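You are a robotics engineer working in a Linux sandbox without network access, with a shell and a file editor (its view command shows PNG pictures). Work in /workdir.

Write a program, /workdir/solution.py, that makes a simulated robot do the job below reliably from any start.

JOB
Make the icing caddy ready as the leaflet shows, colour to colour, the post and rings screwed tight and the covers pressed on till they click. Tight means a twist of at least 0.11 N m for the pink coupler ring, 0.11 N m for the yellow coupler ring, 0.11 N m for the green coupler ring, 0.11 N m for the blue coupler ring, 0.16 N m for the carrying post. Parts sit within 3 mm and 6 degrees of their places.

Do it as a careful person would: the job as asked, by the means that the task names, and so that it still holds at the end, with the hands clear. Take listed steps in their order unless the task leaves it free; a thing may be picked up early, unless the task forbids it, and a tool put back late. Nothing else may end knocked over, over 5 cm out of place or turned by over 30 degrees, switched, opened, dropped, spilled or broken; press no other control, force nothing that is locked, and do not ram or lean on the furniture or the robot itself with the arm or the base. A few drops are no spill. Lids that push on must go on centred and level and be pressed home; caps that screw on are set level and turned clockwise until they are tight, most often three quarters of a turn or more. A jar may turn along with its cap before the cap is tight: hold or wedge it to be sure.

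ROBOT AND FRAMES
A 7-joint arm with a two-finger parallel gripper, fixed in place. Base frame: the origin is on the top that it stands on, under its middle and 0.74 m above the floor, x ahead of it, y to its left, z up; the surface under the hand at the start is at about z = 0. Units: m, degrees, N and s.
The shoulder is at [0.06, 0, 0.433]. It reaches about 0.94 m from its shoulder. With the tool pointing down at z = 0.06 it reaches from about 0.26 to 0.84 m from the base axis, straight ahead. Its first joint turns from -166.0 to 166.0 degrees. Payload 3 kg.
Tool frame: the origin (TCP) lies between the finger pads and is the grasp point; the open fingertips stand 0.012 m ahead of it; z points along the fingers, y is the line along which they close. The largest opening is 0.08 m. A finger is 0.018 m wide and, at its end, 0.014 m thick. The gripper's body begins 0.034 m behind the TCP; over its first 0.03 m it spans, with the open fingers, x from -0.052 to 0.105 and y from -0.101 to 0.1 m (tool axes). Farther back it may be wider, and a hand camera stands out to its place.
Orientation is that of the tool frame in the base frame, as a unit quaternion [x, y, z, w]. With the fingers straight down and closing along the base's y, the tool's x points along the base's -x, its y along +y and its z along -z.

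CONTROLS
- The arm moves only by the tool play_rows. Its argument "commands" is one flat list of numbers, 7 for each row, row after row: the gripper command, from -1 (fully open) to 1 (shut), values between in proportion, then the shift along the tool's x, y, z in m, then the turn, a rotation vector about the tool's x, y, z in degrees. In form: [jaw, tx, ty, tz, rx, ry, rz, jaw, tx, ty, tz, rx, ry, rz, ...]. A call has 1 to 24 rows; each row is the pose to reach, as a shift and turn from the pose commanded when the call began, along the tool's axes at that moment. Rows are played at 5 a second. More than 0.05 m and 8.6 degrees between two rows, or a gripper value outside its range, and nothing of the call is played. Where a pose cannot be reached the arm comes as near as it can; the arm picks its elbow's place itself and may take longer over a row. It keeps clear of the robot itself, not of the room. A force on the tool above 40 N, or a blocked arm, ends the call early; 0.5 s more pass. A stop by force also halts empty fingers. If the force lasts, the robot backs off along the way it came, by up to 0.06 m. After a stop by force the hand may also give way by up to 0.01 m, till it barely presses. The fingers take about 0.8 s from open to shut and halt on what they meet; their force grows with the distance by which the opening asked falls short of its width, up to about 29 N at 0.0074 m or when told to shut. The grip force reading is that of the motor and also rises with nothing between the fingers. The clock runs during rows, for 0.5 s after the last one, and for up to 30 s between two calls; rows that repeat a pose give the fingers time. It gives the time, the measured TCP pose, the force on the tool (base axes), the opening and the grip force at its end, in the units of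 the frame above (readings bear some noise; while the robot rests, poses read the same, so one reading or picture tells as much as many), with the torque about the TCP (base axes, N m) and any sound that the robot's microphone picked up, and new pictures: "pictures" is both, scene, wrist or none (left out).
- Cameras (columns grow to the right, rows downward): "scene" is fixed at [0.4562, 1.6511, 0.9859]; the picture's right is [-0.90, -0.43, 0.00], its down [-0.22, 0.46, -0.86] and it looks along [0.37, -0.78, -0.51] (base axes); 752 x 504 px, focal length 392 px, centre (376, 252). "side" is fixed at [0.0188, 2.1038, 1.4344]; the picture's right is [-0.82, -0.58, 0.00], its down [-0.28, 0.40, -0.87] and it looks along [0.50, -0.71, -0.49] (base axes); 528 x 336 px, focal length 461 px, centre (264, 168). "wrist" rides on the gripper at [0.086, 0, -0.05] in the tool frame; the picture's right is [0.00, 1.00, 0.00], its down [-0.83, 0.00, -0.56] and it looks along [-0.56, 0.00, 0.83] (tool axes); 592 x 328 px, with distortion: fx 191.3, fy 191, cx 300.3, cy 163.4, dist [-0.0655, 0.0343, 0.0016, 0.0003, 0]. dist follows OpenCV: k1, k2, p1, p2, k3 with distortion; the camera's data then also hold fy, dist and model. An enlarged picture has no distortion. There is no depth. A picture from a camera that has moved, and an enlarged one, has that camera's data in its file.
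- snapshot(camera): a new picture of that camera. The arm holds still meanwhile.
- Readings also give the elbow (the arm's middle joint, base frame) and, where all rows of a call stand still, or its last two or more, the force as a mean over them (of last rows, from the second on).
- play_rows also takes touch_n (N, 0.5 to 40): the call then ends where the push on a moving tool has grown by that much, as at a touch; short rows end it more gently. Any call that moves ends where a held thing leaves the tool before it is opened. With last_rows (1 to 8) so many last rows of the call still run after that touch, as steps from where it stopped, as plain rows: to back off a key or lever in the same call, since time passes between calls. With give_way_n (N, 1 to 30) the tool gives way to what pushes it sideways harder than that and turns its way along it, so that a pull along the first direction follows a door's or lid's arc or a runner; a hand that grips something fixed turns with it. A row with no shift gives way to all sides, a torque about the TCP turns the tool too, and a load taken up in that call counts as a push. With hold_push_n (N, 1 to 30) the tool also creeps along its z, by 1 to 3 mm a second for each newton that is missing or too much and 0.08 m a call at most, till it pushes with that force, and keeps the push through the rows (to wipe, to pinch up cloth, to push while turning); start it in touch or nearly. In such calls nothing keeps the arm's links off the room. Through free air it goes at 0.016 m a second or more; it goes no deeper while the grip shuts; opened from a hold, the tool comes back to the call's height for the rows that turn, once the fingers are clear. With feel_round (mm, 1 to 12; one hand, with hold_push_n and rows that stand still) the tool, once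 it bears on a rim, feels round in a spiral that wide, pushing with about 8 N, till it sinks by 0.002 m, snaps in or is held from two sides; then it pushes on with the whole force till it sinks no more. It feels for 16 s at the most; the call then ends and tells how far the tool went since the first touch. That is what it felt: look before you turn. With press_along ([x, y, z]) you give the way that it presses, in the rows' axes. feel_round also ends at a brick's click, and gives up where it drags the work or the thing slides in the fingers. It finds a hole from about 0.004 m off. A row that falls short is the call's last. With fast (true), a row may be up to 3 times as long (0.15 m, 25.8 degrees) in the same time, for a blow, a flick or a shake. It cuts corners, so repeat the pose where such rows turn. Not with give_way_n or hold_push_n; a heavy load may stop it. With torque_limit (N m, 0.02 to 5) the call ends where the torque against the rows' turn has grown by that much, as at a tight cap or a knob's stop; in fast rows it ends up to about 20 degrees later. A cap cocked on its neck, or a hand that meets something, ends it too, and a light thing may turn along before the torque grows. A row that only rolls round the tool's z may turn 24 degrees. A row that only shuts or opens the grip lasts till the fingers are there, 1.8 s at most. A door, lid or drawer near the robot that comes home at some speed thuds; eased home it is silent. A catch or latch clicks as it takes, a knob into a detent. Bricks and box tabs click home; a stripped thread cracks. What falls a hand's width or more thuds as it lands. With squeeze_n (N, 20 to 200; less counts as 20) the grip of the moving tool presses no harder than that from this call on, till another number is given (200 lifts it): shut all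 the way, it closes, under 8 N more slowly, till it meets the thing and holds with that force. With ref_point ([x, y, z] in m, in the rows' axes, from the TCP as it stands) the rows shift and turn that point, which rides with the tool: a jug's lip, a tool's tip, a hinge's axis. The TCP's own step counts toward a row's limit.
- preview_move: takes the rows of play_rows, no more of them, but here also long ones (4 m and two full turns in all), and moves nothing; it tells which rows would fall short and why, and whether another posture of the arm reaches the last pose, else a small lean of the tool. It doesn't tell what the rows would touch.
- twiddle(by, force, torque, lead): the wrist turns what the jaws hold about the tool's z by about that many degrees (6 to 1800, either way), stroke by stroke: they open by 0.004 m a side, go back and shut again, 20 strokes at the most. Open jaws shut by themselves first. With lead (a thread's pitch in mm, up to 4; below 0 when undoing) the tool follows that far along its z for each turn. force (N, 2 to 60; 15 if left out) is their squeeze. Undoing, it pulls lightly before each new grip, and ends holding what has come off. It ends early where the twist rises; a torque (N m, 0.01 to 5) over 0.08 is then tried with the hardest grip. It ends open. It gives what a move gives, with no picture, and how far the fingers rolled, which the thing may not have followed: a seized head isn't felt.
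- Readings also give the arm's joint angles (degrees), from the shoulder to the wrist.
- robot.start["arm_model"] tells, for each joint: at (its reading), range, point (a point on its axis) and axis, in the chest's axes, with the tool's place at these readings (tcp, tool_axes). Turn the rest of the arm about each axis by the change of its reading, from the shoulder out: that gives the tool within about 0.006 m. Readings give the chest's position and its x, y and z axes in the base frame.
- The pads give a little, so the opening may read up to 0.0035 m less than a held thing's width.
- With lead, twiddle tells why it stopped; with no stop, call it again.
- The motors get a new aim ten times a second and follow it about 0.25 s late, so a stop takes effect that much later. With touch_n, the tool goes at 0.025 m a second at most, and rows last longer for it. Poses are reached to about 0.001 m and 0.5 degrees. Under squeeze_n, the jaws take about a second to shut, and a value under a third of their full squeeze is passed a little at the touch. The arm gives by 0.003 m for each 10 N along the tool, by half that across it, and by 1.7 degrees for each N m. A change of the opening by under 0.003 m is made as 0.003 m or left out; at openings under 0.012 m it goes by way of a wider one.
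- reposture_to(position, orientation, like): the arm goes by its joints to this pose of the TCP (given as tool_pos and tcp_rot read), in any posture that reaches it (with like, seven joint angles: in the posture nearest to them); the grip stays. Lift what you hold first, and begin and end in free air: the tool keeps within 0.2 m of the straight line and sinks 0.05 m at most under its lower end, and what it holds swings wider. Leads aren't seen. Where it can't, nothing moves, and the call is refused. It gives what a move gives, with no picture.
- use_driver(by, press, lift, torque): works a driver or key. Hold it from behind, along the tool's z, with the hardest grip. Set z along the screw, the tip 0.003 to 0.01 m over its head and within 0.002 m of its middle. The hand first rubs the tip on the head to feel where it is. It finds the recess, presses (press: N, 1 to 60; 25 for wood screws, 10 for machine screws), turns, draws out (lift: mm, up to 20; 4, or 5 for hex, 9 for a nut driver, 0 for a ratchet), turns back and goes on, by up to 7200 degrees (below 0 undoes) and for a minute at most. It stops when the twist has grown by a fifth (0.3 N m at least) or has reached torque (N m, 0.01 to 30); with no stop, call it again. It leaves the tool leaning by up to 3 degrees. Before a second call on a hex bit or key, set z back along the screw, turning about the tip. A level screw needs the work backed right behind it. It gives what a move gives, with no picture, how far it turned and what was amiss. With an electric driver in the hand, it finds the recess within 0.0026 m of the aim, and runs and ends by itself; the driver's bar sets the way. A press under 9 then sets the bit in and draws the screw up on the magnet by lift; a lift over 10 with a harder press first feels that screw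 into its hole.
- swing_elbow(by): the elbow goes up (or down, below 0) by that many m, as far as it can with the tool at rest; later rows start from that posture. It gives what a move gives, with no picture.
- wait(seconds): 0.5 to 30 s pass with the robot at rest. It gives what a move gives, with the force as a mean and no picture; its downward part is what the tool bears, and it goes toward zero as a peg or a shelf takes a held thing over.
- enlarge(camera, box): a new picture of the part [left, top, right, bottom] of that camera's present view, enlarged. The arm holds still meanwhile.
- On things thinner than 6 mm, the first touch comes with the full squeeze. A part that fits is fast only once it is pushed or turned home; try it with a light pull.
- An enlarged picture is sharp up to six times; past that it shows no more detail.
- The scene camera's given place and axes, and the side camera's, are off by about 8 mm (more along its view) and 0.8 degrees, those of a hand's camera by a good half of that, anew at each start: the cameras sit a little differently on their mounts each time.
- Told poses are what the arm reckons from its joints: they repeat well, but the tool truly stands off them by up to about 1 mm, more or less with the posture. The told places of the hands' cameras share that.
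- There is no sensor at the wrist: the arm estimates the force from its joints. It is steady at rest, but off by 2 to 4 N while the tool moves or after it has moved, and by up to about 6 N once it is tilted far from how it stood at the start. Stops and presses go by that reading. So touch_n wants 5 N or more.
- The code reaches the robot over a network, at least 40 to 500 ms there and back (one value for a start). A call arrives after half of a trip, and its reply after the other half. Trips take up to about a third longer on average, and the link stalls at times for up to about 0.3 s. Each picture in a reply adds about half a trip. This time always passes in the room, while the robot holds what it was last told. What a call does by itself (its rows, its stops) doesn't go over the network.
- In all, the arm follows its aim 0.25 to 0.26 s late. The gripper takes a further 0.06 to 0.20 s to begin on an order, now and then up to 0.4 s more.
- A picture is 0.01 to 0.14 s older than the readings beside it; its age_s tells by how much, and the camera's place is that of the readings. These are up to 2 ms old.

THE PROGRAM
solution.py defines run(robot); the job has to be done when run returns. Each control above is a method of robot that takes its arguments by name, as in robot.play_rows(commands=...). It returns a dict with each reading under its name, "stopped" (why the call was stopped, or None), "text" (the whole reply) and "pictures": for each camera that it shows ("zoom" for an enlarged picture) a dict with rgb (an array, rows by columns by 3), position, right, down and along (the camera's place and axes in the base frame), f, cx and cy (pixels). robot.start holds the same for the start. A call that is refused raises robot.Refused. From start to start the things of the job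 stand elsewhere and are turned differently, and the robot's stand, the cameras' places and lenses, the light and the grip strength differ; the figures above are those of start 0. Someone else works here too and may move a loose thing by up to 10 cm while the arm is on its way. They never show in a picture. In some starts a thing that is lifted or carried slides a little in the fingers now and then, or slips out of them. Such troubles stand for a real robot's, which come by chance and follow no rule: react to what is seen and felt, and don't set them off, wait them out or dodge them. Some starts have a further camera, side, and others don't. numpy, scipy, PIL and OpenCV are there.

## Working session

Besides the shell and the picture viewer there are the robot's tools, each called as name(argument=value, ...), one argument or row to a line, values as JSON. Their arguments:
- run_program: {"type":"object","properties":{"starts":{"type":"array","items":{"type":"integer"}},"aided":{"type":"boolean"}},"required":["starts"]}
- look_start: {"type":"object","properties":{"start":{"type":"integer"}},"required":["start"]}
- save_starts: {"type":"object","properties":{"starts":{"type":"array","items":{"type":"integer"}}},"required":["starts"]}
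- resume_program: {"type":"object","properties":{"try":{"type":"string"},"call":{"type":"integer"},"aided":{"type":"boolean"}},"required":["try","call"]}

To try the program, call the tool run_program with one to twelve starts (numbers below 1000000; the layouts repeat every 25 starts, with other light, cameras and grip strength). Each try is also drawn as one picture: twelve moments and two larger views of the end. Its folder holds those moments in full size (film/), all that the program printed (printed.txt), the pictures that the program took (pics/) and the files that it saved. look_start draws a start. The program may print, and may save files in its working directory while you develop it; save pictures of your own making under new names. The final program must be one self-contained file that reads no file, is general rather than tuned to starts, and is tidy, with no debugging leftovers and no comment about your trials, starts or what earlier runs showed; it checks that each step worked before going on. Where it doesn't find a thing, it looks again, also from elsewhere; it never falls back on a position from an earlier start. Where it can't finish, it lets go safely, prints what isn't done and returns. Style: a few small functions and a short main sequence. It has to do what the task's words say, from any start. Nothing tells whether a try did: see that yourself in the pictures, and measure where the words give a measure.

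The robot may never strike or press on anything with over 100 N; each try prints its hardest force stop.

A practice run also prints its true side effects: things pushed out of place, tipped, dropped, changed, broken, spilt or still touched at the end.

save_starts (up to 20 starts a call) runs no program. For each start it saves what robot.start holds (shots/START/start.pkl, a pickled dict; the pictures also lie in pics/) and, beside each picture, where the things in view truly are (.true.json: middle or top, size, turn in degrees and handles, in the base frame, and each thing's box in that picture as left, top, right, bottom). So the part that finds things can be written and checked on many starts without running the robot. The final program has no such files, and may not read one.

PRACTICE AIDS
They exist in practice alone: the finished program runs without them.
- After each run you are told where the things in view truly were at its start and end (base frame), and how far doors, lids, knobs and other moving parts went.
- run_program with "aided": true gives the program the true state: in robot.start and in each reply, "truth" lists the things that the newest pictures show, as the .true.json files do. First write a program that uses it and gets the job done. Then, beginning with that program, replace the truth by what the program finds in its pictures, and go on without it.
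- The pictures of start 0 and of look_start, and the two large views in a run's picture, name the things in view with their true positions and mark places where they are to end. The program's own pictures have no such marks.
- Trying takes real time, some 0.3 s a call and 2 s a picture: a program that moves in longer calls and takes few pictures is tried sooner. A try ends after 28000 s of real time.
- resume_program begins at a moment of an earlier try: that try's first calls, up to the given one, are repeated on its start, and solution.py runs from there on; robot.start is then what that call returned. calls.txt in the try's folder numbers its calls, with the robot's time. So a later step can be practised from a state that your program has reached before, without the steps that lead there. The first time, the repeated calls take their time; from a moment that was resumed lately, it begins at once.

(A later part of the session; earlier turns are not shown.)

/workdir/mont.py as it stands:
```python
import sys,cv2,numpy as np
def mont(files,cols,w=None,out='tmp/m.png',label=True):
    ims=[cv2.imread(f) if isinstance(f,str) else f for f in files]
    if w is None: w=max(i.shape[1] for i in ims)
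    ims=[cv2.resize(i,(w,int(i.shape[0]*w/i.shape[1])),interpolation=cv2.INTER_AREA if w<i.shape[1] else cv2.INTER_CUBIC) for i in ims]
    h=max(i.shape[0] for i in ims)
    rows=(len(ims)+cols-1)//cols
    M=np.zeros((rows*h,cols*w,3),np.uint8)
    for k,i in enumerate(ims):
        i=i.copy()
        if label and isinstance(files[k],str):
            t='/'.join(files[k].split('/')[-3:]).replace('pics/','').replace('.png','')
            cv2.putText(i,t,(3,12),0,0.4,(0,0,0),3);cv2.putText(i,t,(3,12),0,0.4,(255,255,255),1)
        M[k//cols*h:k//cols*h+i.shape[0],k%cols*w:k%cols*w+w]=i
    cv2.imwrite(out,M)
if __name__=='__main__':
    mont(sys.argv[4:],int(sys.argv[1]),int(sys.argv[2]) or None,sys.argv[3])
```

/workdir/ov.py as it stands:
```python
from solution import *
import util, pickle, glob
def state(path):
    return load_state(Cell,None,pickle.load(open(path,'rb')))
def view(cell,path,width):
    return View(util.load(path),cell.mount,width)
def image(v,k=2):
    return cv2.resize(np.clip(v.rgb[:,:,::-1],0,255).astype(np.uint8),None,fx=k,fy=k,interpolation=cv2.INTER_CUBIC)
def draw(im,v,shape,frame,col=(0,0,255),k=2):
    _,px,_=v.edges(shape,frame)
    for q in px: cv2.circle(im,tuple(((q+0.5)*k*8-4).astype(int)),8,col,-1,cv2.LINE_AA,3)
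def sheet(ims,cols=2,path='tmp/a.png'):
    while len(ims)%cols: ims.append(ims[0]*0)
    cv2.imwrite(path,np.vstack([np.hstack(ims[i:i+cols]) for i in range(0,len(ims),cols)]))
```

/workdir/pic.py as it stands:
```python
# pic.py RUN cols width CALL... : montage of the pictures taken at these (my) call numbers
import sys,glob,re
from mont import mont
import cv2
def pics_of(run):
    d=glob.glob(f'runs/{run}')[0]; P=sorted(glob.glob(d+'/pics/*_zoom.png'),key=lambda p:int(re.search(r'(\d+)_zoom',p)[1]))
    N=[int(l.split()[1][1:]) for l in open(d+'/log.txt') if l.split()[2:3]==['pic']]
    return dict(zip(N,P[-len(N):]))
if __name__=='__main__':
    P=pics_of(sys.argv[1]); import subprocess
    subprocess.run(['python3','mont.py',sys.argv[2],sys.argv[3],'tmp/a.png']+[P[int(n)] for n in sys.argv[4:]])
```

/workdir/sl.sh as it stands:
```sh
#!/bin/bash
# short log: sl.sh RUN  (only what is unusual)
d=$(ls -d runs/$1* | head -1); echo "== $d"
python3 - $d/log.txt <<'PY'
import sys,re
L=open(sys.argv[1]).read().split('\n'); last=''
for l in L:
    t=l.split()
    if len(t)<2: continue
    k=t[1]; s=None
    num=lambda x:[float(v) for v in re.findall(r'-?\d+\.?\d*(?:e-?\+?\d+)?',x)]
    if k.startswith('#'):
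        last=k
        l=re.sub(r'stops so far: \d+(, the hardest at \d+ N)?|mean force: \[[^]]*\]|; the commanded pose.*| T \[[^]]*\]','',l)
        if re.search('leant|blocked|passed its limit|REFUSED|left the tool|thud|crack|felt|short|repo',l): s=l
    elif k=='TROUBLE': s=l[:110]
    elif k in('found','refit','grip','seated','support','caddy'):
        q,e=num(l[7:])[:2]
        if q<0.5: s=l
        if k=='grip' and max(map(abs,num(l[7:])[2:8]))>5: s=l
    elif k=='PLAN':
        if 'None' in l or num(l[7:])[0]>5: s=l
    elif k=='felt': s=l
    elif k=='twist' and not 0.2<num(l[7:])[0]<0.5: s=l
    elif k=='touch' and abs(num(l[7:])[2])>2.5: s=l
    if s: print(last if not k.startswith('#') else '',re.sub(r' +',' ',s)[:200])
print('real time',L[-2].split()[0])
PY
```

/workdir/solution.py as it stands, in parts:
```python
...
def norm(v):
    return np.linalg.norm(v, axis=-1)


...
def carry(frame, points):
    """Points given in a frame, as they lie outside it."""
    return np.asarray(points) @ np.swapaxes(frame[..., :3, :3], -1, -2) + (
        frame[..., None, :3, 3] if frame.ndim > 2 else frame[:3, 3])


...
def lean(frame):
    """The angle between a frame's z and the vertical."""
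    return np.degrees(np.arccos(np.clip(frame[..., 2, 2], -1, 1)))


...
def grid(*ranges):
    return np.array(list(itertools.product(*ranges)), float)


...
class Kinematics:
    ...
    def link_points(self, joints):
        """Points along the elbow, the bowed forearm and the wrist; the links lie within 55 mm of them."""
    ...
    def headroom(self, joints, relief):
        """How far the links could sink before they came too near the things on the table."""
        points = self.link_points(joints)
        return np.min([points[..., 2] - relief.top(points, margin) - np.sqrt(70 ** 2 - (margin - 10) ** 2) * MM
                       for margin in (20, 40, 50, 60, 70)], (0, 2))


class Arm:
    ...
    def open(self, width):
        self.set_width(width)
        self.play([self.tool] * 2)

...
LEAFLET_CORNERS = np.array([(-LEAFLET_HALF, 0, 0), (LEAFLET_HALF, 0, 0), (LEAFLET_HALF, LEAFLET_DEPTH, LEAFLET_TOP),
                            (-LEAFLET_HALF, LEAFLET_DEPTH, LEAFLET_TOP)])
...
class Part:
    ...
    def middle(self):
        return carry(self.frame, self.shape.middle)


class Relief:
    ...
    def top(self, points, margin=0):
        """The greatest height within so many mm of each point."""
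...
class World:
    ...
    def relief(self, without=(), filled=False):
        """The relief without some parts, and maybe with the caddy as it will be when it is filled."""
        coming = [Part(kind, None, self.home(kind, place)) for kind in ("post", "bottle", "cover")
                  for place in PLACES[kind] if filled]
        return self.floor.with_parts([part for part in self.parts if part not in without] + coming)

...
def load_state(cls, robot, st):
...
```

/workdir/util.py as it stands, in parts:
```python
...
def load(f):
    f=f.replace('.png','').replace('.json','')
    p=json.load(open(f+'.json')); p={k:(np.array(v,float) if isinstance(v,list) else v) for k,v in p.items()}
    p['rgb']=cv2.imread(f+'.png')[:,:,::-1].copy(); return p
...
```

View /workdir/tmp/a.png

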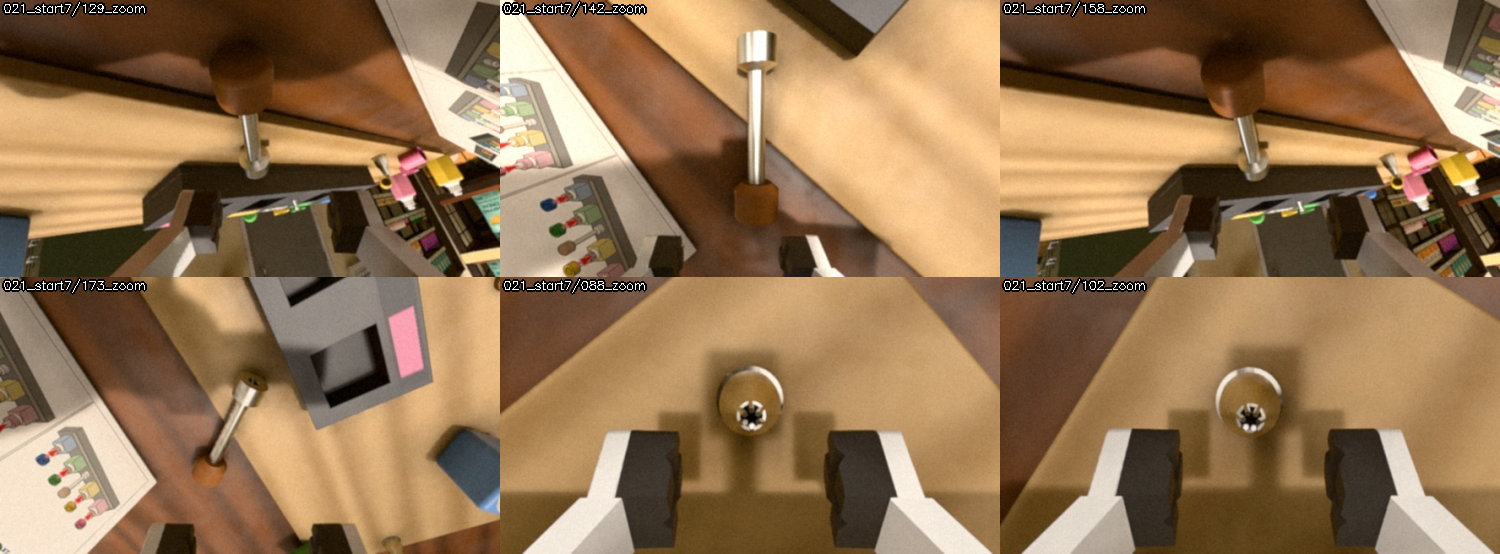

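```bash
cd /workdir; cat src/g_find.py; grep -n "def grounded" -A12 src/*.py | head -30
```

```text
# ---------------------------------------------------------------- finding things

# How each kind of part may rest: the lean of its axis, and the step in which its heading is tried.
ATTITUDES = {
    "post": [(0, 360), (88.3, 6)],
    "bottle": [(0, 15), (90, 12)],
    "tip": [(0, 360), (107, 15)],
    "ring": [(0, 360), (180, 360), (90, 18), (38, 30), (142, 30)],
    "cover": [(0, 360), (180, 360), (90, 18)],
}
LEVELS = (0, BOARD_TOP, CADDY_TOP)
LEAFLET = Shape(outline(LEAFLET_CORNERS, 10 * MM))


def grounded(shape, frame, level):
    """The frame moved up or down till the shape touches a level."""
    return shifted(frame, Z * (level - carry(frame, shape.skin)[:, 2].min()))


@functools.cache
def resting_poses(kind, tilt, step):
    """The ways in which a part may rest at a tilt on the level 0, with its middle over the origin."""
    shape, headings = SHAPES[kind], np.arange(0, 90 if kind == "bottle" and not tilt else 360, step)
    return turn(Z, headings) @ grounded(shape, turn(Y, tilt) @ pose(-shape.middle), 0)


def can_rest(floor, shape, frame):
    """Whether a part that touches a level is borne there and is not sunk in a higher one."""
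    skin = carry(frame, shape.skin[::7])
    level, below = skin[:, 2].min(), floor.top(skin)
    sunk = (below - skin[:, 2] > 5 * MM).mean() > 0.08
    propped = floor.top(skin, 4).max() > level + 3 * MM or not 20 < min(lean(frame), 180 - lean(frame)) < 60
    return (np.abs(below - level) < MM).any() and propped and not sunk


def read_labels(view, caddy, hue):
    """For each colour, where along the caddy the pocket with its label is."""
    labels = [view.project(carry(caddy, (label + label.mean(0)) / 2))[None] for label in LABELS]
    shares = {colour: [view.sample(label, view.coloured(colour, hue)).mean() for label in labels] for colour in COLOURS}
    order = max(itertools.permutations(COLOURS), key=lambda row: sum(shares[one][k] for k, one in enumerate(row)))
    return dict(zip(order, POCKETS))


def spot_leaflet(views, board):
    """The pose of the leaflet's lower edge: it is white just inside its outline and not outside."""
    options = grid(spaced(-0.16, 0.16, 0.01), spaced(0.1, 0.26, 0.01), spaced(-12, 12, 2))
    frames = board @ pose(options * [1, 1, 0]) @ turn(Z, options[:, 2])
    rim, likeness = LEAFLET.edges[::2, :3], 0
    outward = 0.01 * unit(rim - LEAFLET_CORNERS.mean(0))
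    for view in views:
        white = cv2.GaussianBlur((view.hsv[..., 1] < 0.33) * view.hsv[..., 2], (0, 0), 1.5)
        inner, outer = [view.project(carry(frames, rim + side * outward)) for side in (-1, 1)]
        likeness += ((view.sample(inner, white) - view.sample(outer, white)) * view.shows(outer)).sum(1)
    return fit(views, LEAFLET, frames[likeness.argmax()], spreads=(6 * MM, 4 * MM, 2 * MM, MM))


class Finder:
    """Looks for loose parts in some pictures, leaving out what is covered by things known already."""

    def __init__(self, views, world, hidden):
        self.views, self.world, self.hidden = views, world, hidden
        self.maps, self.paints = {}, {}

    def leave_out(self, part):
        for view, hidden in zip(self.views, self.hidden):
            hidden |= view.covered_by([part])

    def paint(self, index, colour, point):
        """Where a picture has a colour or, with no colour, how much it glints like steel near a point."""
        if (index, colour) not in self.paints:
            view = self.views[index]
            scale = view.pixels_per_metre(point) * MM
            paint = view.coloured(colour, self.world.hue) if colour else view.corners(3 * scale) * scale ** 0.5 / 0.75
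            self.paints[index, colour] = (paint.clip(0, 1) * ~self.hidden[index]).astype(np.float32)
        return self.paints[index, colour]

    def best_view(self, point, size):
        """The index of the picture that best shows so large a thing on a point of the floor, or None."""
        ring = point + around(np.arange(0, 360, 30), 0.02, 0.02)
        box = point + around(np.arange(0, 360, 30), (TILE + size) / 2, np.tile([0, size], 6))
        merits = [view.shows(view.project(ring), hidden).mean() + view.shows(view.project(box)).mean()
                  + 0.5 * unit(view.eye - point)[2] - 3 * (not view.shows(view.project(ring.mean(0))))
                  for view, hidden in zip(self.views, self.hidden)]
        return int(np.argmax(merits)) if max(merits) > 0.7 else None

    def guesses(self, kind, colour, centre):
        """The likeliest resting poses with their middles in one tile: likeness, pose and the eye."""
        shape, index = SHAPES[kind], self.best_view(centre, SHAPES[kind].length)
        if index is None:
            return []
        view = self.views[index]
        offsets = grid(*[spaced(-TILE / 2, TILE / 2, 2.5 * MM)] * 2, [0]) @ self.world.board[:3, :3].T
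        paint, found = self.paint(index, colour, centre), []
        shares = view.sample(view.project(centre + offsets + Z * shape.radius)[None], paint)
        if (shares > (0.12 if kind == "post" else 0.3)).mean() < 0.04:
            return []
        if index not in self.maps:
            self.maps[index] = view.edge_maps(1.5 * MM * view.pixels_per_metre(centre) + 0.5)
        for attitude in ATTITUDES[kind]:
            frames = shifted(resting_poses(kind, *attitude), centre)
            likeness = np.array([self.likeness(index, shape, frame, offsets, paint) for frame in frames])
            found += [(likeness[row].max(), shifted(frames[row], offsets[likeness[row].argmax()]), view.eye)
                      for row in np.argsort(-likeness.max(1))[:3]]
        return found

    def likeness(self, index, shape, frame, offsets, paint):
        """How well one picture's edges, and its mask of a colour, agree with a pose at each of some offsets."""
        view = self.views[index]
        points, tangents = shape.seen_edges(carry(inverse(frame), view.eye))
        points, tangents = [some[::1 + len(some) // 70] for some in (points, tangents)]
        middle, pixels = carry(frame, shape.middle), view.project(carry(frame, points))
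        bins = np.round(heading(view.project(carry(frame, points + MM * tangents)) - pixels) / 15 + 6) % 12
        shifts = view.project(middle + offsets)[:, None] - view.project(middle)
        column, row = np.moveaxis(np.clip(pixels + shifts, 0, view.size - 1).round().astype(int), -1, 0)
        edges = (self.maps[index][bins.astype(int), row, column] * ~self.hidden[index][row, column]).mean(1)
        shares = view.sample(view.project(shape.painted(frame)) + shifts, paint).mean(1)
        return edges if shape is SHAPES["post"] else edges * shares ** 0.5

    def judge(self, kind, colour, guess, leeway=RESTING, spreads=FINE[:5]):
        """Fits a guess in the pictures that show it; a wrong colour counts against it."""
        shape, middle = SHAPES[kind], carry(guess, SHAPES[kind].middle)
        indices = [index for index, view in enumerate(self.views) if view.shows(view.project(middle), border=12)]
        if not indices:
            return Fit(guess, np.zeros(0))
        views, hidden = zip(*[(self.views[index], self.hidden[index]) for index in indices])
        found = fit(views, shape, guess, leeway, spreads, hidden)
        shares = [view.sample(view.project(shape.painted(found.frame))[None], self.paint(index, colour, middle)).mean()
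                  for index, view in zip(indices, views) if kind != "post"]
        return Fit(found.frame, found.matches * min(1, max(shares, default=1) / 0.45))

    def near(self, part, guesses):
        """The best fit of a part at or near some guesses: it may have rolled a little."""
        fits = []
        for offsets in ([np.zeros(3)], around(np.arange(0, 360, 60), 5 * MM), around(np.arange(0, 360, 40), 11 * MM)):
            fits += [self.judge(part.kind, part.colour, shifted(guess, offset), spreads=FINE)
                     for guess in guesses for offset in offsets]
            found = max(fits, key=lambda one: one.evidence)
            if found.quality > 0.62:
                break
        return found

    def on_levels(self, kind, frame, eye):
        """The poses along the eye's line of sight in which a guess rests on a level that is there."""
        shape = SHAPES[kind]
        middle = carry(frame, shape.middle)
        for level in LEVELS:
            rise = grounded(shape, frame, level)[2, 3] - frame[2, 3]
            shift = (eye - middle) * rise / (eye - middle)[2]
            if can_rest(self.world.floor, shape, shifted(frame, shift)):
                yield shifted(frame, shift)

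    def search(self, kind, colour, centres, count=1):
        """The best fits of a kind of part in some tiles, each in a place of its own."""
        guesses = [guess for centre in centres for guess in self.guesses(kind, colour, centre)]
        guesses.sort(key=lambda guess: -guess[0])
        tried, fits = np.zeros((0, 3)), []
        for likeness, frame, eye in guesses:
            key = [*carry(frame, SHAPES[kind].middle)[:2], lean(frame)]
            if (norm(tried - key) < 0.02).sum() < 3 and len(fits) < 6 * count + 12:
                tried = np.vstack([tried, key])
                fits += [self.judge(kind, colour, guess) for guess in self.on_levels(kind, frame, eye)]
        chosen = []
        for one in sorted(fits, key=lambda one: -one.evidence):
            apart = [norm(carry(one.frame, SHAPES[kind].middle) - carry(other.frame, SHAPES[kind].middle)) > 0.02
                     for other in chosen]
            if all(apart):
                chosen.append(one)
        return chosen[:count]
src/g_find.py:17:def grounded(shape, frame, level):
src/g_find.py-18-    """The frame moved up or down till the shape touches a level."""
src/g_find.py-19-    return shifted(frame, Z * (level - carry(frame, shape.skin)[:, 2].min()))
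src/g_find.py-20-
src/g_find.py-21-
src/g_find.py-22-@functools.cache
src/g_find.py-23-def resting_poses(kind, tilt, step):
src/g_find.py-24-    """The ways in which a part may rest at a tilt on the level 0, with its middle over the origin."""
src/g_find.py-25-    shape, headings = SHAPES[kind], np.arange(0, 90 if kind == "bottle" and not tilt else 360, step)
src/g_find.py-26-    return turn(Z, headings) @ grounded(shape, turn(Y, tilt) @ pose(-shape.middle), 0)
src/g_find.py-27-
src/g_find.py-28-
src/g_find.py-29-def can_rest(floor, shape, frame):
```

```bash
cd /workdir; cat src/d_view.py
```

```text
# ---------------------------------------------------------------- pictures

# From and to which hue a colour goes, counted from the board's, and its least saturation.
HUES = {"pink": (270, 333, 0.15), "yellow": (3.2, 27, 0.18), "green": (27, 130, 0.2), "blue": (140, 220, 0.08)}


def disc(radius):
    return cv2.getStructuringElement(cv2.MORPH_ELLIPSE, (2 * radius + 1,) * 2)


def camera_pose(picture):
    axes = np.stack([picture["right"], picture["down"], picture["along"]], 1)
    return pose(picture["position"], Rotation.from_matrix(axes).as_matrix())


class Mount:
    """Where the wrist camera sits on the tool, as told and as corrected from pictures."""

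    def __init__(self, picture, tool):
        self.told, self.correction = inverse(tool) @ camera_pose(picture), np.eye(4)
        self.lens = {name: picture[name] for name in ("f", "cx", "cy", "dist")}
        self.size = np.array(picture["rgb"].shape[1::-1])

    def box(self, target, zoom):
        """The part of the camera's picture to enlarge round a point given in the tool frame."""
        x, y, z = carry(inverse(self.told @ self.correction), target)
        lens, square = self.lens, (x * x + y * y) / (z * z)
        scale = lens["f"] / z * (1 + lens["dist"][0] * square + lens["dist"][1] * square ** 2)
        half = self.size / 2 / zoom
        centre = np.clip([lens["cx"] + scale * x, lens["cy"] + scale * y], half, self.size - half)
        return np.clip([*(centre - half), *(centre + half)], 0, [*self.size, *self.size]).round(1).tolist()


class View:
    """An enlarged wrist picture with its camera."""

    def __init__(self, picture, mount, width):
        self.mount, self.told, self.width = mount, camera_pose(picture), width
        self.focal, self.centre = picture["f"], np.array([picture["cx"], picture["cy"]]) - 0.5
        self.rgb = cv2.GaussianBlur(np.asarray(picture["rgb"], np.float32), (0, 0), 0.7)
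        self.size, self.tool = mount.size, self.told @ inverse(mount.told)
        self.fingers = self.cover([carry(self.tool, cloud) for cloud in finger_clouds(width, 0.05)], 2 * MM)

    @property
    def camera(self):
        return self.told @ self.mount.correction

    @property
    def eye(self):
        return self.camera[:3, 3]

    def project(self, points):
        local = carry(inverse(self.camera), points)
        return self.centre + self.focal * local[..., :2] / np.maximum(local[..., 2:], 0.01)

    def on_level(self, pixels, z):
        """Where the rays through pixels meet the level z."""
        slopes = (np.asarray(pixels) - self.centre) / self.focal
        rays = np.append(slopes, np.ones_like(slopes[..., :1]), -1) @ self.camera[:3, :3].T
        return self.eye + rays * (z - self.eye[2]) / np.minimum(rays[..., 2:], -0.02)

    def pixels_per_metre(self, point):
        return self.focal / max((point - self.eye) @ self.camera[:3, 2], 0.01)

    def cover(self, clouds, margin=0.0):
        """The mask of the pixels that the hulls of some clouds of points cover."""
        mask = np.zeros(self.rgb.shape[:2], np.uint8)
        for cloud in clouds:
            hull = cv2.convexHull(np.clip(self.project(cloud), -2e4, 2e4).round().astype(np.int32))
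            cv2.fillConvexPoly(mask, hull, 1)
            if margin:
                cv2.polylines(mask, [hull], True, 1, 1 + int(2 * margin * self.pixels_per_metre(cloud.mean(0))))
        return mask > 0

    def covered_by(self, parts, behind=None):
        """The mask of the pixels that parts cover, or only what of them stands in front of a point."""
        clouds = [carry(part.frame, cloud) for part in parts for cloud in part.shape.hulls]
        return self.cover([cloud for cloud in clouds if behind is None
                           or norm(cloud.mean(0) - self.eye) < norm(behind - self.eye)], MM)

    def shows(self, pixels, hidden=None, border=3):
        """Which pixels lie in the picture and are not covered."""
        column, row = np.moveaxis(np.clip(pixels, 0, self.size - 1).astype(int), -1, 0)
        covered = self.fingers if hidden is None else self.fingers | hidden
        return ((pixels > border) & (pixels < self.size - 1 - border)).all(-1) & ~covered[row, column]

    def sample(self, pixels, image=None):
        maps = np.asarray(pixels, np.float32)
        return cv2.remap(self.rgb if image is None else image, maps, None, cv2.INTER_LINEAR,
                         borderMode=cv2.BORDER_REPLICATE)

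    def edges(self, shape, frame, hidden=None):
        """The shape's edge points in sight: in space, in the picture, and their normals there."""
        points, tangents = shape.seen_edges(carry(inverse(frame), self.eye))
        pixels = self.project(carry(frame, points))
        along = self.project(carry(frame, points + 0.1 * MM * tangents)) - pixels
        shown = self.shows(pixels, hidden)
        return carry(frame, points)[shown], pixels[shown], unit(along[shown, ::-1] * [1, -1])

    def nearest_edges(self, pixels, normals, spread):
        """How far along each normal the picture has an edge, and how well that one matches."""
        offsets = np.arange(-2 * np.ceil(spread) - 2, 2 * np.ceil(spread) + 2.1, 0.5)
        across = pixels[:, None] + offsets[:, None] * normals[:, None]
        along = normals[:, None, ::-1] * [1, -1]
        lines = [np.sqrt(self.sample(across + k * along) + 20) for k in (-2.4, -1.2, 0, 1.2, 2.4)]
        profile = sum(lines) / len(lines)
        rise = norm(profile[:, 4:] - profile[:, :-4])
        before, at, after = rise[:, :-2], rise[:, 1:-1], rise[:, 2:]
        places = offsets[3:-3] + 0.25 * np.clip((before - after) / np.minimum(before - 2 * at + after, -1e-6), -1, 1)
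        match = (at >= before) * (at > after) * at ** 2 / (at ** 2 + 0.45 ** 2) * np.exp(-0.5 * (places / spread) ** 2)
        best = np.arange(len(pixels)), match.argmax(1)
        return places[best], match[best]

    def hsv(self):
        return cv2.cvtColor(self.rgb, cv2.COLOR_RGB2HSV)

    def coloured(self, colour, board_hue):
        """The mask of the pixels of a colour. Hues count from the board's, which takes out the cast."""
        low, high, least = HUES[colour]
        hue = (self.hsv[..., 0] - board_hue) % 360
        return ((hue > low) & (hue < high) & (self.hsv[..., 1] > least) & (self.hsv[..., 2] > 20)).astype(np.float32)

    def gradients(self):
        """The structure tensor's parts xx, xy and yy, over all colour channels."""
        down, right = np.gradient(np.sqrt(self.rgb + 20), axis=(0, 1))
        return [(first * second).sum(2) for first, second in ((right, right), (right, down), (down, down))]

    def corners(self, blur):
        """How strongly the picture changes in all directions near each pixel."""
        xx, xy, yy = [cv2.GaussianBlur(part, (0, 0), blur) for part in self.gradients]
        return np.sqrt(np.maximum(0, (xx + yy) / 2 - np.hypot((xx - yy) / 2, xy)))

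    def edge_maps(self, tolerance):
        """For each of 12 directions, how strong an edge across it runs near each pixel."""
        xx, xy, yy = [cv2.GaussianBlur(part, (0, 0), 0.8) for part in self.gradients]
        square = np.hypot(xx - yy, 2 * xy)
        strength, direction = square / (square + 0.25 ** 2), np.degrees(np.arctan2(2 * xy, xx - yy)) / 2
        maps = [strength * (np.abs(wrap(direction - angle, 180)) < 20) for angle in range(0, 180, 15)]
        return np.array([cv2.GaussianBlur(cv2.dilate(one, disc(int(tolerance))), (0, 0), tolerance / 2) for one in maps])


def edge_equations(view, shape, frame, spread, hidden):
    """Normal equations for a small change of a shape's pose and of the camera's mount."""
    points, pixels, normals = view.edges(shape, frame, hidden)
    if not len(points):
        return np.zeros((12, 12)), np.zeros(12), np.zeros(0)
    middle = carry(frame, shape.middle)
    spread = max(spread * view.pixels_per_metre(middle), 1.0)
    offsets, match = view.nearest_edges(pixels, normals, spread)
    local = carry(inverse(view.camera), points)
    slant = -np.einsum("nk,nk->n", normals, local[:, :2]) / local[:, 2]
    rate = np.column_stack([normals, slant]) * view.focal / local[:, 2:]
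    in_base = rate @ view.camera[:3, :3].T
    rows = np.hstack([in_base, np.radians(np.cross(points - middle, in_base)),
                      -rate, -np.radians(np.cross(local, rate))])
    weighted = rows.T * match / (2 * spread) ** 2
    return weighted @ rows, weighted @ offsets, match


def nudged(frame, change, about):
    """A pose shifted by change[:3] and turned by the rotation vector change[3:] about a point."""
    return pose(about + change[:3]) @ turn(unit(change[3:]), norm(change[3:])) @ pose(-about) @ frame


class Fit:
    """A shape's pose, the share of its edges that pictures bear out, and how much speaks for it."""

    def __init__(self, frame, matches):
        self.frame, self.matches = frame, matches
        self.quality, self.evidence = matches.sum() / max(len(matches), 25), (matches - 0.4).sum()


RESTING = (0.02, 0.02, 0.05 * MM, 0.05, 0.05, 30)
FREE = (0.02, 0.02, 0.02, 30, 30, 30)
FINE = (2.5 * MM, 1.6 * MM, 1 * MM, 0.6 * MM, 0.4 * MM, 0.3 * MM, 0.25 * MM)


def fit(views, shape, guess, leeway=RESTING, spreads=FINE, hidden=None, axes=np.eye(3), mount_leeway=None):
    """The pose near a guess at which a shape's edges lie on those of the pictures, and how well they do.

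    The leeway tells how far the guess may be off, in shifts along and turns about the given axes.
    With a mount_leeway the camera's mount is corrected at the same time.
    """
    frame, mount, count = guess, views[0].mount, 6 if mount_leeway is None else 12
    hidden, both = hidden or [None] * len(views), np.kron(np.eye(2), axes)
    prior = np.zeros((12, 12))
    prior[:6, :6] = both @ np.diag(np.power(leeway, -2.0)) @ both.T
    prior[6:, 6:] = np.diag(np.power(mount_leeway or FREE, -2.0))
    for spread in np.repeat(spreads, 2):
        squares, sides, matches = zip(*[edge_equations(view, shape, frame, spread, mask)
                                        for view, mask in zip(views, hidden)])
        middle = carry(frame, shape.middle)
        drift = np.concatenate([middle - carry(guess, shape.middle), turn_between(guess, frame),
                                mount.correction[:3, 3], turn_between(np.eye(4), mount.correction)])
        change = np.linalg.solve((sum(squares) + prior)[:count, :count], (sum(sides) - prior @ drift)[:count])
        frame = nudged(frame, change[:6], middle)
        if mount_leeway:
            mount.correction = mount.correction @ nudged(np.eye(4), change[6:], np.zeros(3))
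    return Fit(frame, np.concatenate(matches))


def refind_caddy(view, guess, hidden=None):
    """The best fit of the caddy within some centimetres of a guess."""
    fits = [fit([view], CADDY, guess @ pose(offset), spreads=(4 * MM, 2 * MM, MM), hidden=[hidden])
            for offset in grid(spaced(-0.012, 0.012, 0.012), spaced(-0.02, 0.02, 0.004), [0])]
    return max(fits, key=lambda one: one.evidence)


def calibrate(views, guess):
    """The caddy's pose in pictures from several sides; corrects the camera's mount so that they agree."""
    seen = [refind_caddy(view, guess).frame for view in views]
    rates = [np.hstack([np.eye(2), -view.camera[:2, :2]]) for view in views]
    offsets = [(frame - guess)[:2, 3] for frame in seen]
    change = np.linalg.lstsq(np.vstack(rates), np.concatenate(offsets), rcond=0.05)[0]
    views[0].mount.correction = pose([*change[2:], 0])
    start = shifted(pose(guess[:3, 3], seen[0][:3, :3]), [*change[:2], 0])
    found = fit(views, CADDY, start, (0.02, 0.02, 0.005, 0.05, 0.05, 10), (3 * MM,) + FINE,
                mount_leeway=(0.005,) * 3 + (0.5,) * 3)
    dbg("calibrated", found.quality, change * 1e3, views[0].mount.correction[:3, 3] * 1e3, turn_between(np.eye(4), views[0].mount.correction), found.frame[:3, 3] * 1e3)  #D
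    if found.quality < 0.6:
        raise Trouble("the pictures of the caddy do not agree")
    return found.frame


def top_view(view, frame, x_range, y_range, step):
    """The picture as seen from straight above a frame's plane, and where it shows anything."""
    x, y = np.meshgrid(np.arange(*x_range, step), np.arange(*y_range, step))
    pixels = view.project(carry(frame, np.stack([x, y, 0 * x], -1)))
    return view.sample(pixels), view.shows(pixels)


def caddy_template(angle, step):
    """Brightness and extent of the caddy with a strip of board round it, seen from above."""
    size = int(0.4 / step)
    brightness, extent = np.zeros((2, size, size), np.float32)
    strip = rectangle(np.add(CADDY_X, (-0.012, 0.012)), np.add(CADDY_Y, (-0.012, 0.012)))
    layers = [(extent, strip, 1), (brightness, strip, 0.8), (brightness, rectangle(CADDY_X, CADDY_Y), 0.35)]
    layers += [(brightness, rim, 0.2) for rim in POCKET_RIMS] + [(brightness, label, 0.9) for label in LABELS]
    for image, corners, value in layers:
        pixels = carry(turn(Z, angle), corners)[:, :2] / step + size // 2
        cv2.fillConvexPoly(image, (pixels * 16).astype(np.int32), value, shift=4)
    return cv2.GaussianBlur(brightness, (0, 0), 1), extent


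def spot_caddy(view):
    """The caddy's pose in a wide picture, and how well its edges match there."""
    step, level = 4 * MM, pose([*view.eye[:2], CADDY_TOP])
    image, shown = top_view(view, level, (-0.7, 0.7), (-0.7, 0.7), step)
    brightness = cv2.GaussianBlur(np.where(shown, image.max(2), image.mean()), (0, 0), 1)
    finds = []
    for angle in range(0, 360, 3):
        template, extent = caddy_template(angle, step)
        likeness = cv2.matchTemplate(brightness, template, cv2.TM_CCOEFF_NORMED, mask=extent)
        _, best, _, corner = cv2.minMaxLoc(np.where(np.abs(likeness) < 1, likeness, 0))
        middle = (np.array(corner) + len(template) // 2) * step - 0.7
        finds.append((best, level @ pose([*middle, 0]) @ turn(Z, angle)))
    finds.sort(key=lambda find: -find[0])
    fits = [fit([view], CADDY, guess, spreads=(5 * MM, 3 * MM, 2 * MM, MM)) for _, guess in finds[:6]]
    return max(fits, key=lambda result: result.quality)
```

```bash
cd /workdir; ./sl.sh 021_start4 | cut -c1-170 | head -60; cat t8.py
```

```text
== runs/021_start4
#41  90 PLAN yellow cover None 3.65 67.5 0.028 0.04 [0.23 0.41 0.03] 90
#45  118 PLAN yellow cover None 3.72 -105 0.028 0.04 [0.23 0.41 0.03] 90
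#56  147 PLAN blue cover None 2.28 -90 0.028 0.04 [0.36 0.29 0.03] 90
#60  160 PLAN blue cover None 2.28 -90 0.028 0.04 [0.35 0.29 0.03] 90
#72  191 PLAN pink cover None 4.81 90 0.035 0.043 [0.37 0.53 0.03] 90
#75  206 PLAN pink cover None 8.45 -75 0.028 0.064 [0.36 0.53 0.03] 90
#82  223 TROUBLE the fingers did not get the pink cover
#90  243 PLAN pink cover None 8.45 75 0.028 0.064 [0.36 0.53 0.03] 90
#92  255 PLAN pink cover None 8.45 75 0.028 0.064 [0.36 0.53 0.03] 90
#98  266 TROUBLE the fingers did not get the pink cover
#105  282 PLAN pink cover None 10.4 -75 0.028 0.064 [0.36 0.53 0.03] 90
#107  295 PLAN pink cover None 10.4 -75 0.028 0.064 [0.36 0.53 0.03] 90
#114  308 TROUBLE the fingers did not get the pink cover
#122  326 PLAN pink cover None 10.4 75 0.028 0.064 [0.36 0.53 0.03] 90
#124  339 PLAN pink cover None 10.4 75 0.028 0.064 [0.36 0.53 0.03] 90
#130  352 TROUBLE the fingers did not get the pink cover
#158  401 PLAN pink cover None 12.5 -75 0.028 0.064 [0.36 0.53 0.03] 90
#161  418 PLAN pink cover None 12.4 -75 0.028 0.064 [0.36 0.53 0.03] 90
#168  433 TROUBLE the fingers did not get the pink cover
#176  447 found pink cover 0.376 -6.51 [0.36 0.53 0.06] 90 0
#176  448 found pink cover 0.294 -31 [0.36 0.53 0.06] 90 0
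#196  487 PLAN post None 7.61 67.5 0.012 0.024 [0.62 0.26 0.03] 88.3
#238  676 twist 0.08
#245  719 twist -0.01
#253  746 twist 0.52
#294  847 touch [-0.09 0.16 -3.06] [0.3, -0.7, 0.7]
#310  882 PLAN tip None 3.32 -105 0.0202 0.0322 [0.55 0.53 0.01] 107
#322  905 PLAN tip None 7.03 -75 0.0202 0.0322 [0.59 0.22 0.02] 107
#332  929 grip tip 0.696 19.2 [-0.41 -0.67 -6.26] [-2.51 -0.11 0.06]
#398  1069 refit pink ring 0.00821 -10.2 [1.4 8.61 0. ] [ -5.92 179.9 0.01]
#398  1069 TROUBLE the pink ring is no longer where it was
#405  1081 found pink ring 0.467 7.6 [0.36 0.52 0.03] 90 0
#409  1090 refit pink ring 0.348 -1.45 [ 0.16 -0.28 -0. ] [-0. -0. -0.41]
#433  1210 twist 0.58
#436  1223 twist 0.53
#465  1307 twist 0.01
#472  1338 twist 0.01
#477  1357 twist 0.01
#492  1439 twist 0.54
#495  1453 twist 0.54
#523  1547 twist 0.02
#538  1635 twist 0.08
#543  1657 twist 0.16
#546  1669 twist 0.09
#554  1698 twist 0.19
#579  1771 twist -0.04
#588  1842 twist 0.58
#608  1891 support tip 0 0 [0. 0. 0.]
#667  2038 refit pink cover 0 -33.2 [-8.79 9.09 -0. ] [-0. 0. 0.09]
#667  2038 TROUBLE the pink cover is no longer where it was
#694  2076 found pink cover 0.476 5.63 [0.47 0.34 0.06] 90 0
#694  2078 PLAN pink cover None 5.06 37.5 0.028 0.048 [0.47 0.34 0.06] 90
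#697  2088 refit pink cover 0 0 [0. 0. 0.] [0. 0. 0.]
#697  2090 PLAN pink cover None 5.06 37.5 0.028 0.048 [0.47 0.34 0.06] 90
#701  2097 refit pink cover 0.328 -3.33 [-0.51 -3.19 -0. ] [ 0. -0. -2.16]
#701  2097 TROUBLE the pink cover is no longer where it was
#708  2109 found pink cover 0.367 -6.6 [0.48 0.33 0.06] 90 0
#728  2138 found pink cover 0.414 2.08 [0.5 0.32 0.06] 90 0
#728  2139 PLAN pink cover None 9.17 -142 0.028 0.048 [0.5 0.32 0.06] 90
# detection on the survey pictures of runs/019: t8.py START... (V=1 verbose)
import sys,os,json,glob,time,pickle
from ov import *
import solution
def truth(s):
    T={}
    for f in glob.glob(f'shots/{s}/pics/*.true.json'):
        for x in json.load(open(f))['things']: T[x['name'],tuple(x['centre'])]=x
    return list(T.values())
def setup(s,second=False):
    d=f'runs/019_start{s}'
    cell=state(sorted(glob.glob(d+'/state_*.pkl'))[-1]); W=cell.world
    pics=sorted(glob.glob(d+'/pics/*_zoom.png'))
    L=open(d+'/log.txt').read(); n0=L[:L.index('mount')].count(' pic'); n1=L[:L.index('found')].count(' pic')
    views=[view(cell,p,0.08) for p in (pics[n1:] if second else pics[n0:n1])]
    W.parts=[]; W.blanks=[]
    return cell,W,views
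def report(W,s):
    T=truth(s); out=[]
    for p in W.parts:
        tt=[x for x in T if p.kind in x['name'].split()[-1] and (not p.colour or p.colour in x['name'])]
        if not tt: continue
        e=min(tt,key=lambda x:norm(np.array(x['centre'])-p.middle)); d=(p.middle-e['centre'])*1e3
        if norm(d)>3: out.append(f"{p} {d.round(0)} lean {lean(p.frame):.0f}/{e['tilt']}")
    return out
if __name__=='__main__':
  for s in sys.argv[1:]:
    cell,W,views=setup(s); Q=[]
    def dbg(*a):
        if a[0]=='found':
            Q.append(a[2])
            if a[2]<0.55 or os.environ.get('V'): print('    %5.0f'%(time.time()-t0),a[1],'q%.2f ev%.0f'%(a[2],a[3]),a[4].round(3),round(a[5]))
    solution.dbg=dbg; t0=time.time()
    cell.take_stock(views,False)
    print('start',s,'missing',cell.missing(),'minq %.2f'%min(Q),'%.0fs'%(time.time()-t0),report(W,s),flush=True)
```

```bash
cd /workdir; sed -n '/ #72 /,/ #99 /p' runs/021_start4/log.txt | grep -v " pic$" | cut -c1-150 | tail -32; python3 pic.py 021_start4 3 500 75 79 92 95 398 409
```

```text
   214 #76 play 24r j-0.60 [-36.6   5.8  45.1] [ -39.6    2.3 -126.3]  -> t196.1 [360.9 525.7 143.9] F [-0.6, -1.2, 1.0] T [-0.11, -0.03, -0.04] w64.2
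   215 #77 play 2r j-0.60 [ 0.2 -0.2 -0.4] [-0.3 -0.1  0. ]  -> t197.1 [360.5 526.1 144.8] F [-1.4, -0.8, 0.0] T [-0.14, -0.05, -0.01] w64.2 q [  41  
   216 #78 play 4r j-0.60 [15.5  0.1 56.9] [ 0.2  0.1 -0.2]  -> t198.5 [360.7 526.2  85.2] F [-1.1, -0.6, -1.3] T [-0.07, 0.16, 0.07] w64.2 q [  42   
   217 refit pink cover 0.788 31.1 [-0.11 -0.07 -0.  ] [-0.   -0.   -0.04]
   218 #80 play 3r j-0.60 [ 6.2  0.2 23.6] [-0.  -0.   0.4]  -> t199.9 [360.8 526.   60.5] F [-1.3, -0.8, 0.5] T [-0.15, -0.11, 0.06] w64.2 q [  42   
   220 #81 play 3r j-0.60 [ 7.6  0.  28.7] [-0.1 -0.1 -0.1] {'touch_n': 9} -> t202.0 [360.9 526.1  31.2] F [-0.3, -0.4, 0.8] T [-0.12, 0.14, 0.08] w64
   223 #82 play 2r j1.00 [0. 0. 0.] [ 0. -0. -0.]  -> t203.9 [361.  526.   31.2] F [-0.4, -0.4, 0.8] T [-0.12, 0.13, 0.09] w42.2 q [  43   58   18   9
   223 TROUBLE the fingers did not get the pink cover
   223 STATE 82
   226 #83 play 7r j-0.35 [-12.8  -0.  -48.3] [ 0. -0. -0.]  -> t206.0 [361.1 526.9  81.4] F [0.4, -0.8, -0.4] T [-0.21, 0.14, -0.05] w54.1 q [  43   
   231 #84 play 24r j-0.35 [-115.5  -71.7 -253.5] [ -6.4  26.5 102.8]  -> t211.7 [276.2 528.2 355.7] F [-1.1, -0.5, -0.9] T [-0.24, 0.18, 0.08] w54.1 
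   232 #85 play 2r j-0.35 [ 0.1  0.8 -0.3] [ 0.1 -0.1  0.2]  -> t212.7 [275.1 527.9 356.1] F [-1.2, -1.0, -0.3] T [-0.16, 0.0, 0.04] w54.1 q [ 69  14 
   234 #87 play 7r j-0.35 [ -27.7 -130.1  -11.5] [ 0.2 -0.1 -0.2]  -> t214.9 [346.5 640.1 356.5] F [-2.2, -1.9, 0.0] T [0.03, -0.05, 0.28] w54.1 q [ 7
   236 #89 play 6r j-0.35 [73.9 69.8 29.7] [-0.2  0.3  0.1]  -> t217.0 [353.6 534.6 356.4] F [-0.4, -0.1, 0.8] T [-0.15, -0.08, 0.06] w54.1 q [ 66  20
   237 found pink cover 0.653 73.8 [0.36 0.53 0.03] 90 1
   237 STATE 90
   243 options pink cover None 0.018 [np.float64(14.4), np.float64(13.4)]
   243 PLAN pink cover None 8.45 75 0.028 0.064 [0.36 0.53 0.03] 90
   250 #91 play 13r j-0.35 [-16.   18.4 209.6] [-14.6 -33.5  39.7]  -> t226.5 [386.3 476.  156.8] F [-0.1, 0.4, -0.6] T [-0.35, 0.02, 0.16] w54.1 q [ 
   250 refit pink cover 0.765 39.4 [ 0.16  0.01 -0.  ] [ 0.    0.   -1.15]
   250 STATE 92
   255 options pink cover None 0.018 [np.float64(14.4), np.float64(13.4)]
   255 PLAN pink cover None 8.45 75 0.028 0.064 [0.36 0.53 0.03] 90
   260 #93 play 10r j-0.60 [-49.2  19.7  21.3] [ 7.8 19.5 38.5]  -> t233.9 [360.8 526.3 146.7] F [-0.5, -0.7, -1.4] T [0.0, 0.04, 0.18] w64.0 q [ 69  
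   261 #94 play 4r j-0.60 [-15.5  -0.1  58.9] [ 0.1  0.  -0. ]  -> t235.3 [360.9 526.   85.5] F [-0.1, 0.3, 0.4] T [-0.22, 0.04, 0.06] w64.0 q [68 49 
   262 refit pink cover 0.64 25.6 [-0.1   0.09 -0.01] [0.   0.   0.11]
   263 #96 play 3r j-0.60 [-6.4  0.4 23.9] [ 0.1  0.  -0.1]  -> t236.6 [360.1 526.1  60.9] F [-1.5, -0.5, 1.0] T [-0.24, -0.04, 0.11] w64.0 q [67 52 -
   264 #97 play 3r j-0.60 [-8.1 -0.3 29. ] [ 0.1  0.  -0.1] {'touch_n': 9} -> t238.8 [360.9 526.3  31. ] F [-1.3, -0.9, 0.2] T [-0.09, -0.11, -0.02] w
   266 #98 play 2r j1.00 [ 0. -0.  0.] [ 0. -0. -0.]  -> t240.1 [360.8 526.3  30.9] F [-1.3, -0.8, 0.3] T [-0.1, -0.12, -0.01] w42.2 q [67 56 -7 93 10
   266 TROUBLE the fingers did not get the pink cover
   266 STATE 98
   268 #99 play 7r j-0.35 [ 12.9   0.1 -48.3] [ 0. -0. -0.]  -> t242.3 [360.5 526.2  81.3] F [-0.8, -0.9, 0.2] T [0.02, -0.13, 0.1] w54.1 q [68 50 -9 
```

View /workdir/tmp/a.png

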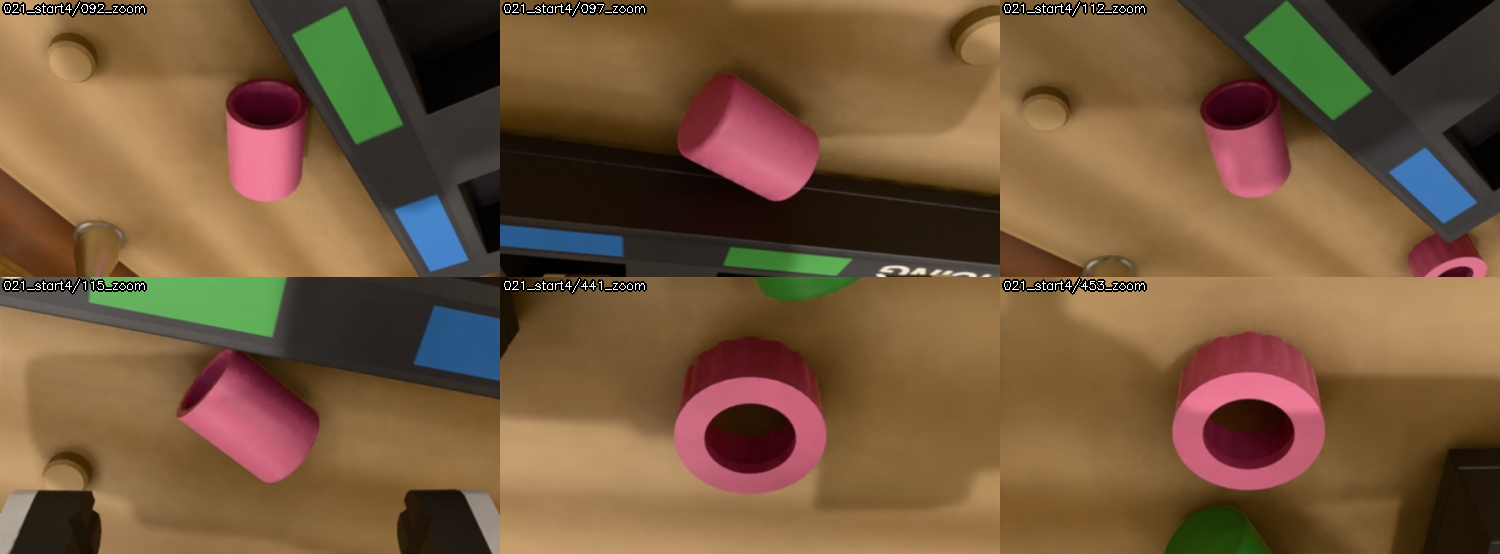

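```bash
cd /workdir; grep -E "found|TROUBLE" runs/021_start4/log.txt | sed -n '18,44p' | cut -c1-100; cat > tmp/x.py <<'EOF'
import sys,glob; sys.path.insert(0,'.')
import pickle,solution
from solution import *
solution.dbg=lambda *a:None
fs=sorted(glob.glob('runs/021_start4/state_*.pkl'))
for n in (41,190,390):
    f=min(fs,key=lambda f:abs(int(f[-8:-4])-n)); cell=load_state(Cell,None,pickle.load(open(f,'rb'))); W=cell.world
    print(f,[(str(p),p.middle.round(3),round(lean(p.frame))) for p in W.parts if p.colour=='pink' and p.kind!='bottle'])
EOF
python3 tmp/x.py
```

```text
   223 TROUBLE the fingers did not get the pink cover
   237 found pink cover 0.653 73.8 [0.36 0.53 0.03] 90 1
   266 TROUBLE the fingers did not get the pink cover
   277 found pink cover 0.666 78.3 [0.36 0.53 0.03] 90 2
   308 TROUBLE the fingers did not get the pink cover
   321 found pink cover 0.675 80.9 [0.36 0.53 0.03] 90 3
   352 TROUBLE the fingers did not get the pink cover
   364 found pink cover 0.635 69.1 [0.36 0.53 0.03] 90 4
   365 found pink cover 0.635 69.1 [0.36 0.53 0.03] 90 4
   396 found pink cover 0.685 51.6 [0.36 0.53 0.03] 90 4
   396 found pink cover 0.682 10.2 [0.24 0.62 0.03] 0.000718 0
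   433 TROUBLE the fingers did not get the pink cover
   447 found pink cover 0.662 75.9 [0.36 0.53 0.03] 90 5
   447 found pink cover 0.376 -6.51 [0.36 0.53 0.06] 90 0
   448 found pink cover 0.658 75.9 [0.36 0.53 0.03] 90 5
   448 found pink cover 0.294 -31 [0.36 0.53 0.06] 90 0
   479 found pink cover 0.697 52 [0.36 0.53 0.03] 90 5
   479 found pink cover 0.704 10.7 [0.24 0.62 0.03] 0.000603 0
  1069 TROUBLE the pink ring is no longer where it was
  1081 found pink ring 0.851 60.9 [0.25 0.62 0.02] 0.00132 1
  1081 found pink ring 0.467 7.6 [0.36 0.52 0.03] 90 0
  2038 TROUBLE the pink cover is no longer where it was
  2048 found pink cover 0.687 31 [0.36 0.53 0.03] 90 5
  2048 found pink cover 0.687 31 [0.36 0.53 0.03] 90 5
  2075 found pink cover 0.631 41.6 [0.36 0.53 0.03] 90 5
  2076 found pink cover 0.614 41.5 [0.36 0.53 0.03] 90 5
  2076 found pink cover 0.476 5.63 [0.47 0.34 0.06] 90 0
runs/021_start4/state_0041.pkl [('pink ring', array([0.25, 0.62, 0.02]), 0), ('pink cover', array([0.37, 0.53, 0.03]), 90)]
runs/021_start4/state_0196.pkl [('pink ring', array([0.25, 0.62, 0.02]), 0), ('pink cover', array([0.24, 0.62, 0.03]), 0)]
runs/021_start4/state_0394.pkl [('pink ring', array([0.25, 0.62, 0.02]), 0), ('pink cover', array([0.24, 0.62, 0.03]), 0)]
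```

```bash
cd /workdir; cat > tmp/x.py <<'EOF'
import sys,glob; sys.path.insert(0,'.')
import pickle,solution
from solution import *
np.set_printoptions(precision=3)
cell=load_state(Cell,None,pickle.load(open('runs/021_start7/state_0064.pkl','rb'))); W=cell.world; K=cell.arm.kinematics
rel=W.relief()
print(W.leaflet[:3,3],carry(W.leaflet,LEAFLET_CORNERS[2:]))
for q in ([-5,93,16,38,-26,13,-173],[3,96,0,30,-30,20,-137],[3,85,-2,46,-34,15,-137]):
    P=K.link_points(np.array([q],float))[0]
    cells=carry(W.board,grid(np.arange(-.6,.6,.003),np.arange(-.3,.45,.003),[0])); cells[:,2]=rel.top(cells)
    d=norm(P[:,None]-cells); 
    print(q,K.headroom(np.array([q],float),rel)); 
    for i in np.argsort(d.min(1))[:4]: print('   ',i,P[i],'d %.0f'%(d[i].min()*1e3),cells[d[i].argmin()])
EOF
python3 tmp/x.py; ls runs/021_start7/film | head -20; grep -h leant runs/0*/log.txt | wc -l
```

```text
[ 0.429  0.088 -0.   ] [[ 0.183  0.165  0.257]
 [ 0.437 -0.169  0.257]]
[-5, 93, 16, 38, -26, 13, -173] [-0.016]
    0 [0.719 0.013 0.154] d 62 [ 0.701 -0.03   0.113]
    11 [ 0.366 -0.062  0.321] d 65 [ 0.361 -0.069  0.257]
    12 [ 0.372 -0.005  0.337] d 94 [ 0.336 -0.036  0.257]
    1 [0.711 0.057 0.151] d 95 [ 0.701 -0.03   0.113]
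[3, 96, 0, 30, -30, 20, -137] [-0.006]
    11 [ 0.368 -0.044  0.318] d 65 [ 0.349 -0.052  0.257]
    2 [0.693 0.111 0.123] d 77 [0.694 0.112 0.046]
    12 [0.365 0.016 0.318] d 82 [ 0.323 -0.019  0.257]
    0 [0.724 0.035 0.159] d 83 [ 0.701 -0.03   0.113]
[3, 85, -2, 46, -34, 15, -137] [0.033]
    0 [0.726 0.024 0.189] d 97 [ 0.701 -0.03   0.113]
    2 [0.689 0.096 0.148] d 102 [0.69  0.095 0.046]
    1 [0.707 0.06  0.169] d 106 [ 0.701 -0.03   0.113]
    11 [ 0.385 -0.046  0.381] d 128 [ 0.361 -0.069  0.257]
00_0s.png
01_26s.png
02_47s.png
03_72s.png
04_129s.png
05_184s.png
06_219s.png
07_289s.png
08_367s.png
09_486s.png
10_606s.png
11_794s.png
4
```

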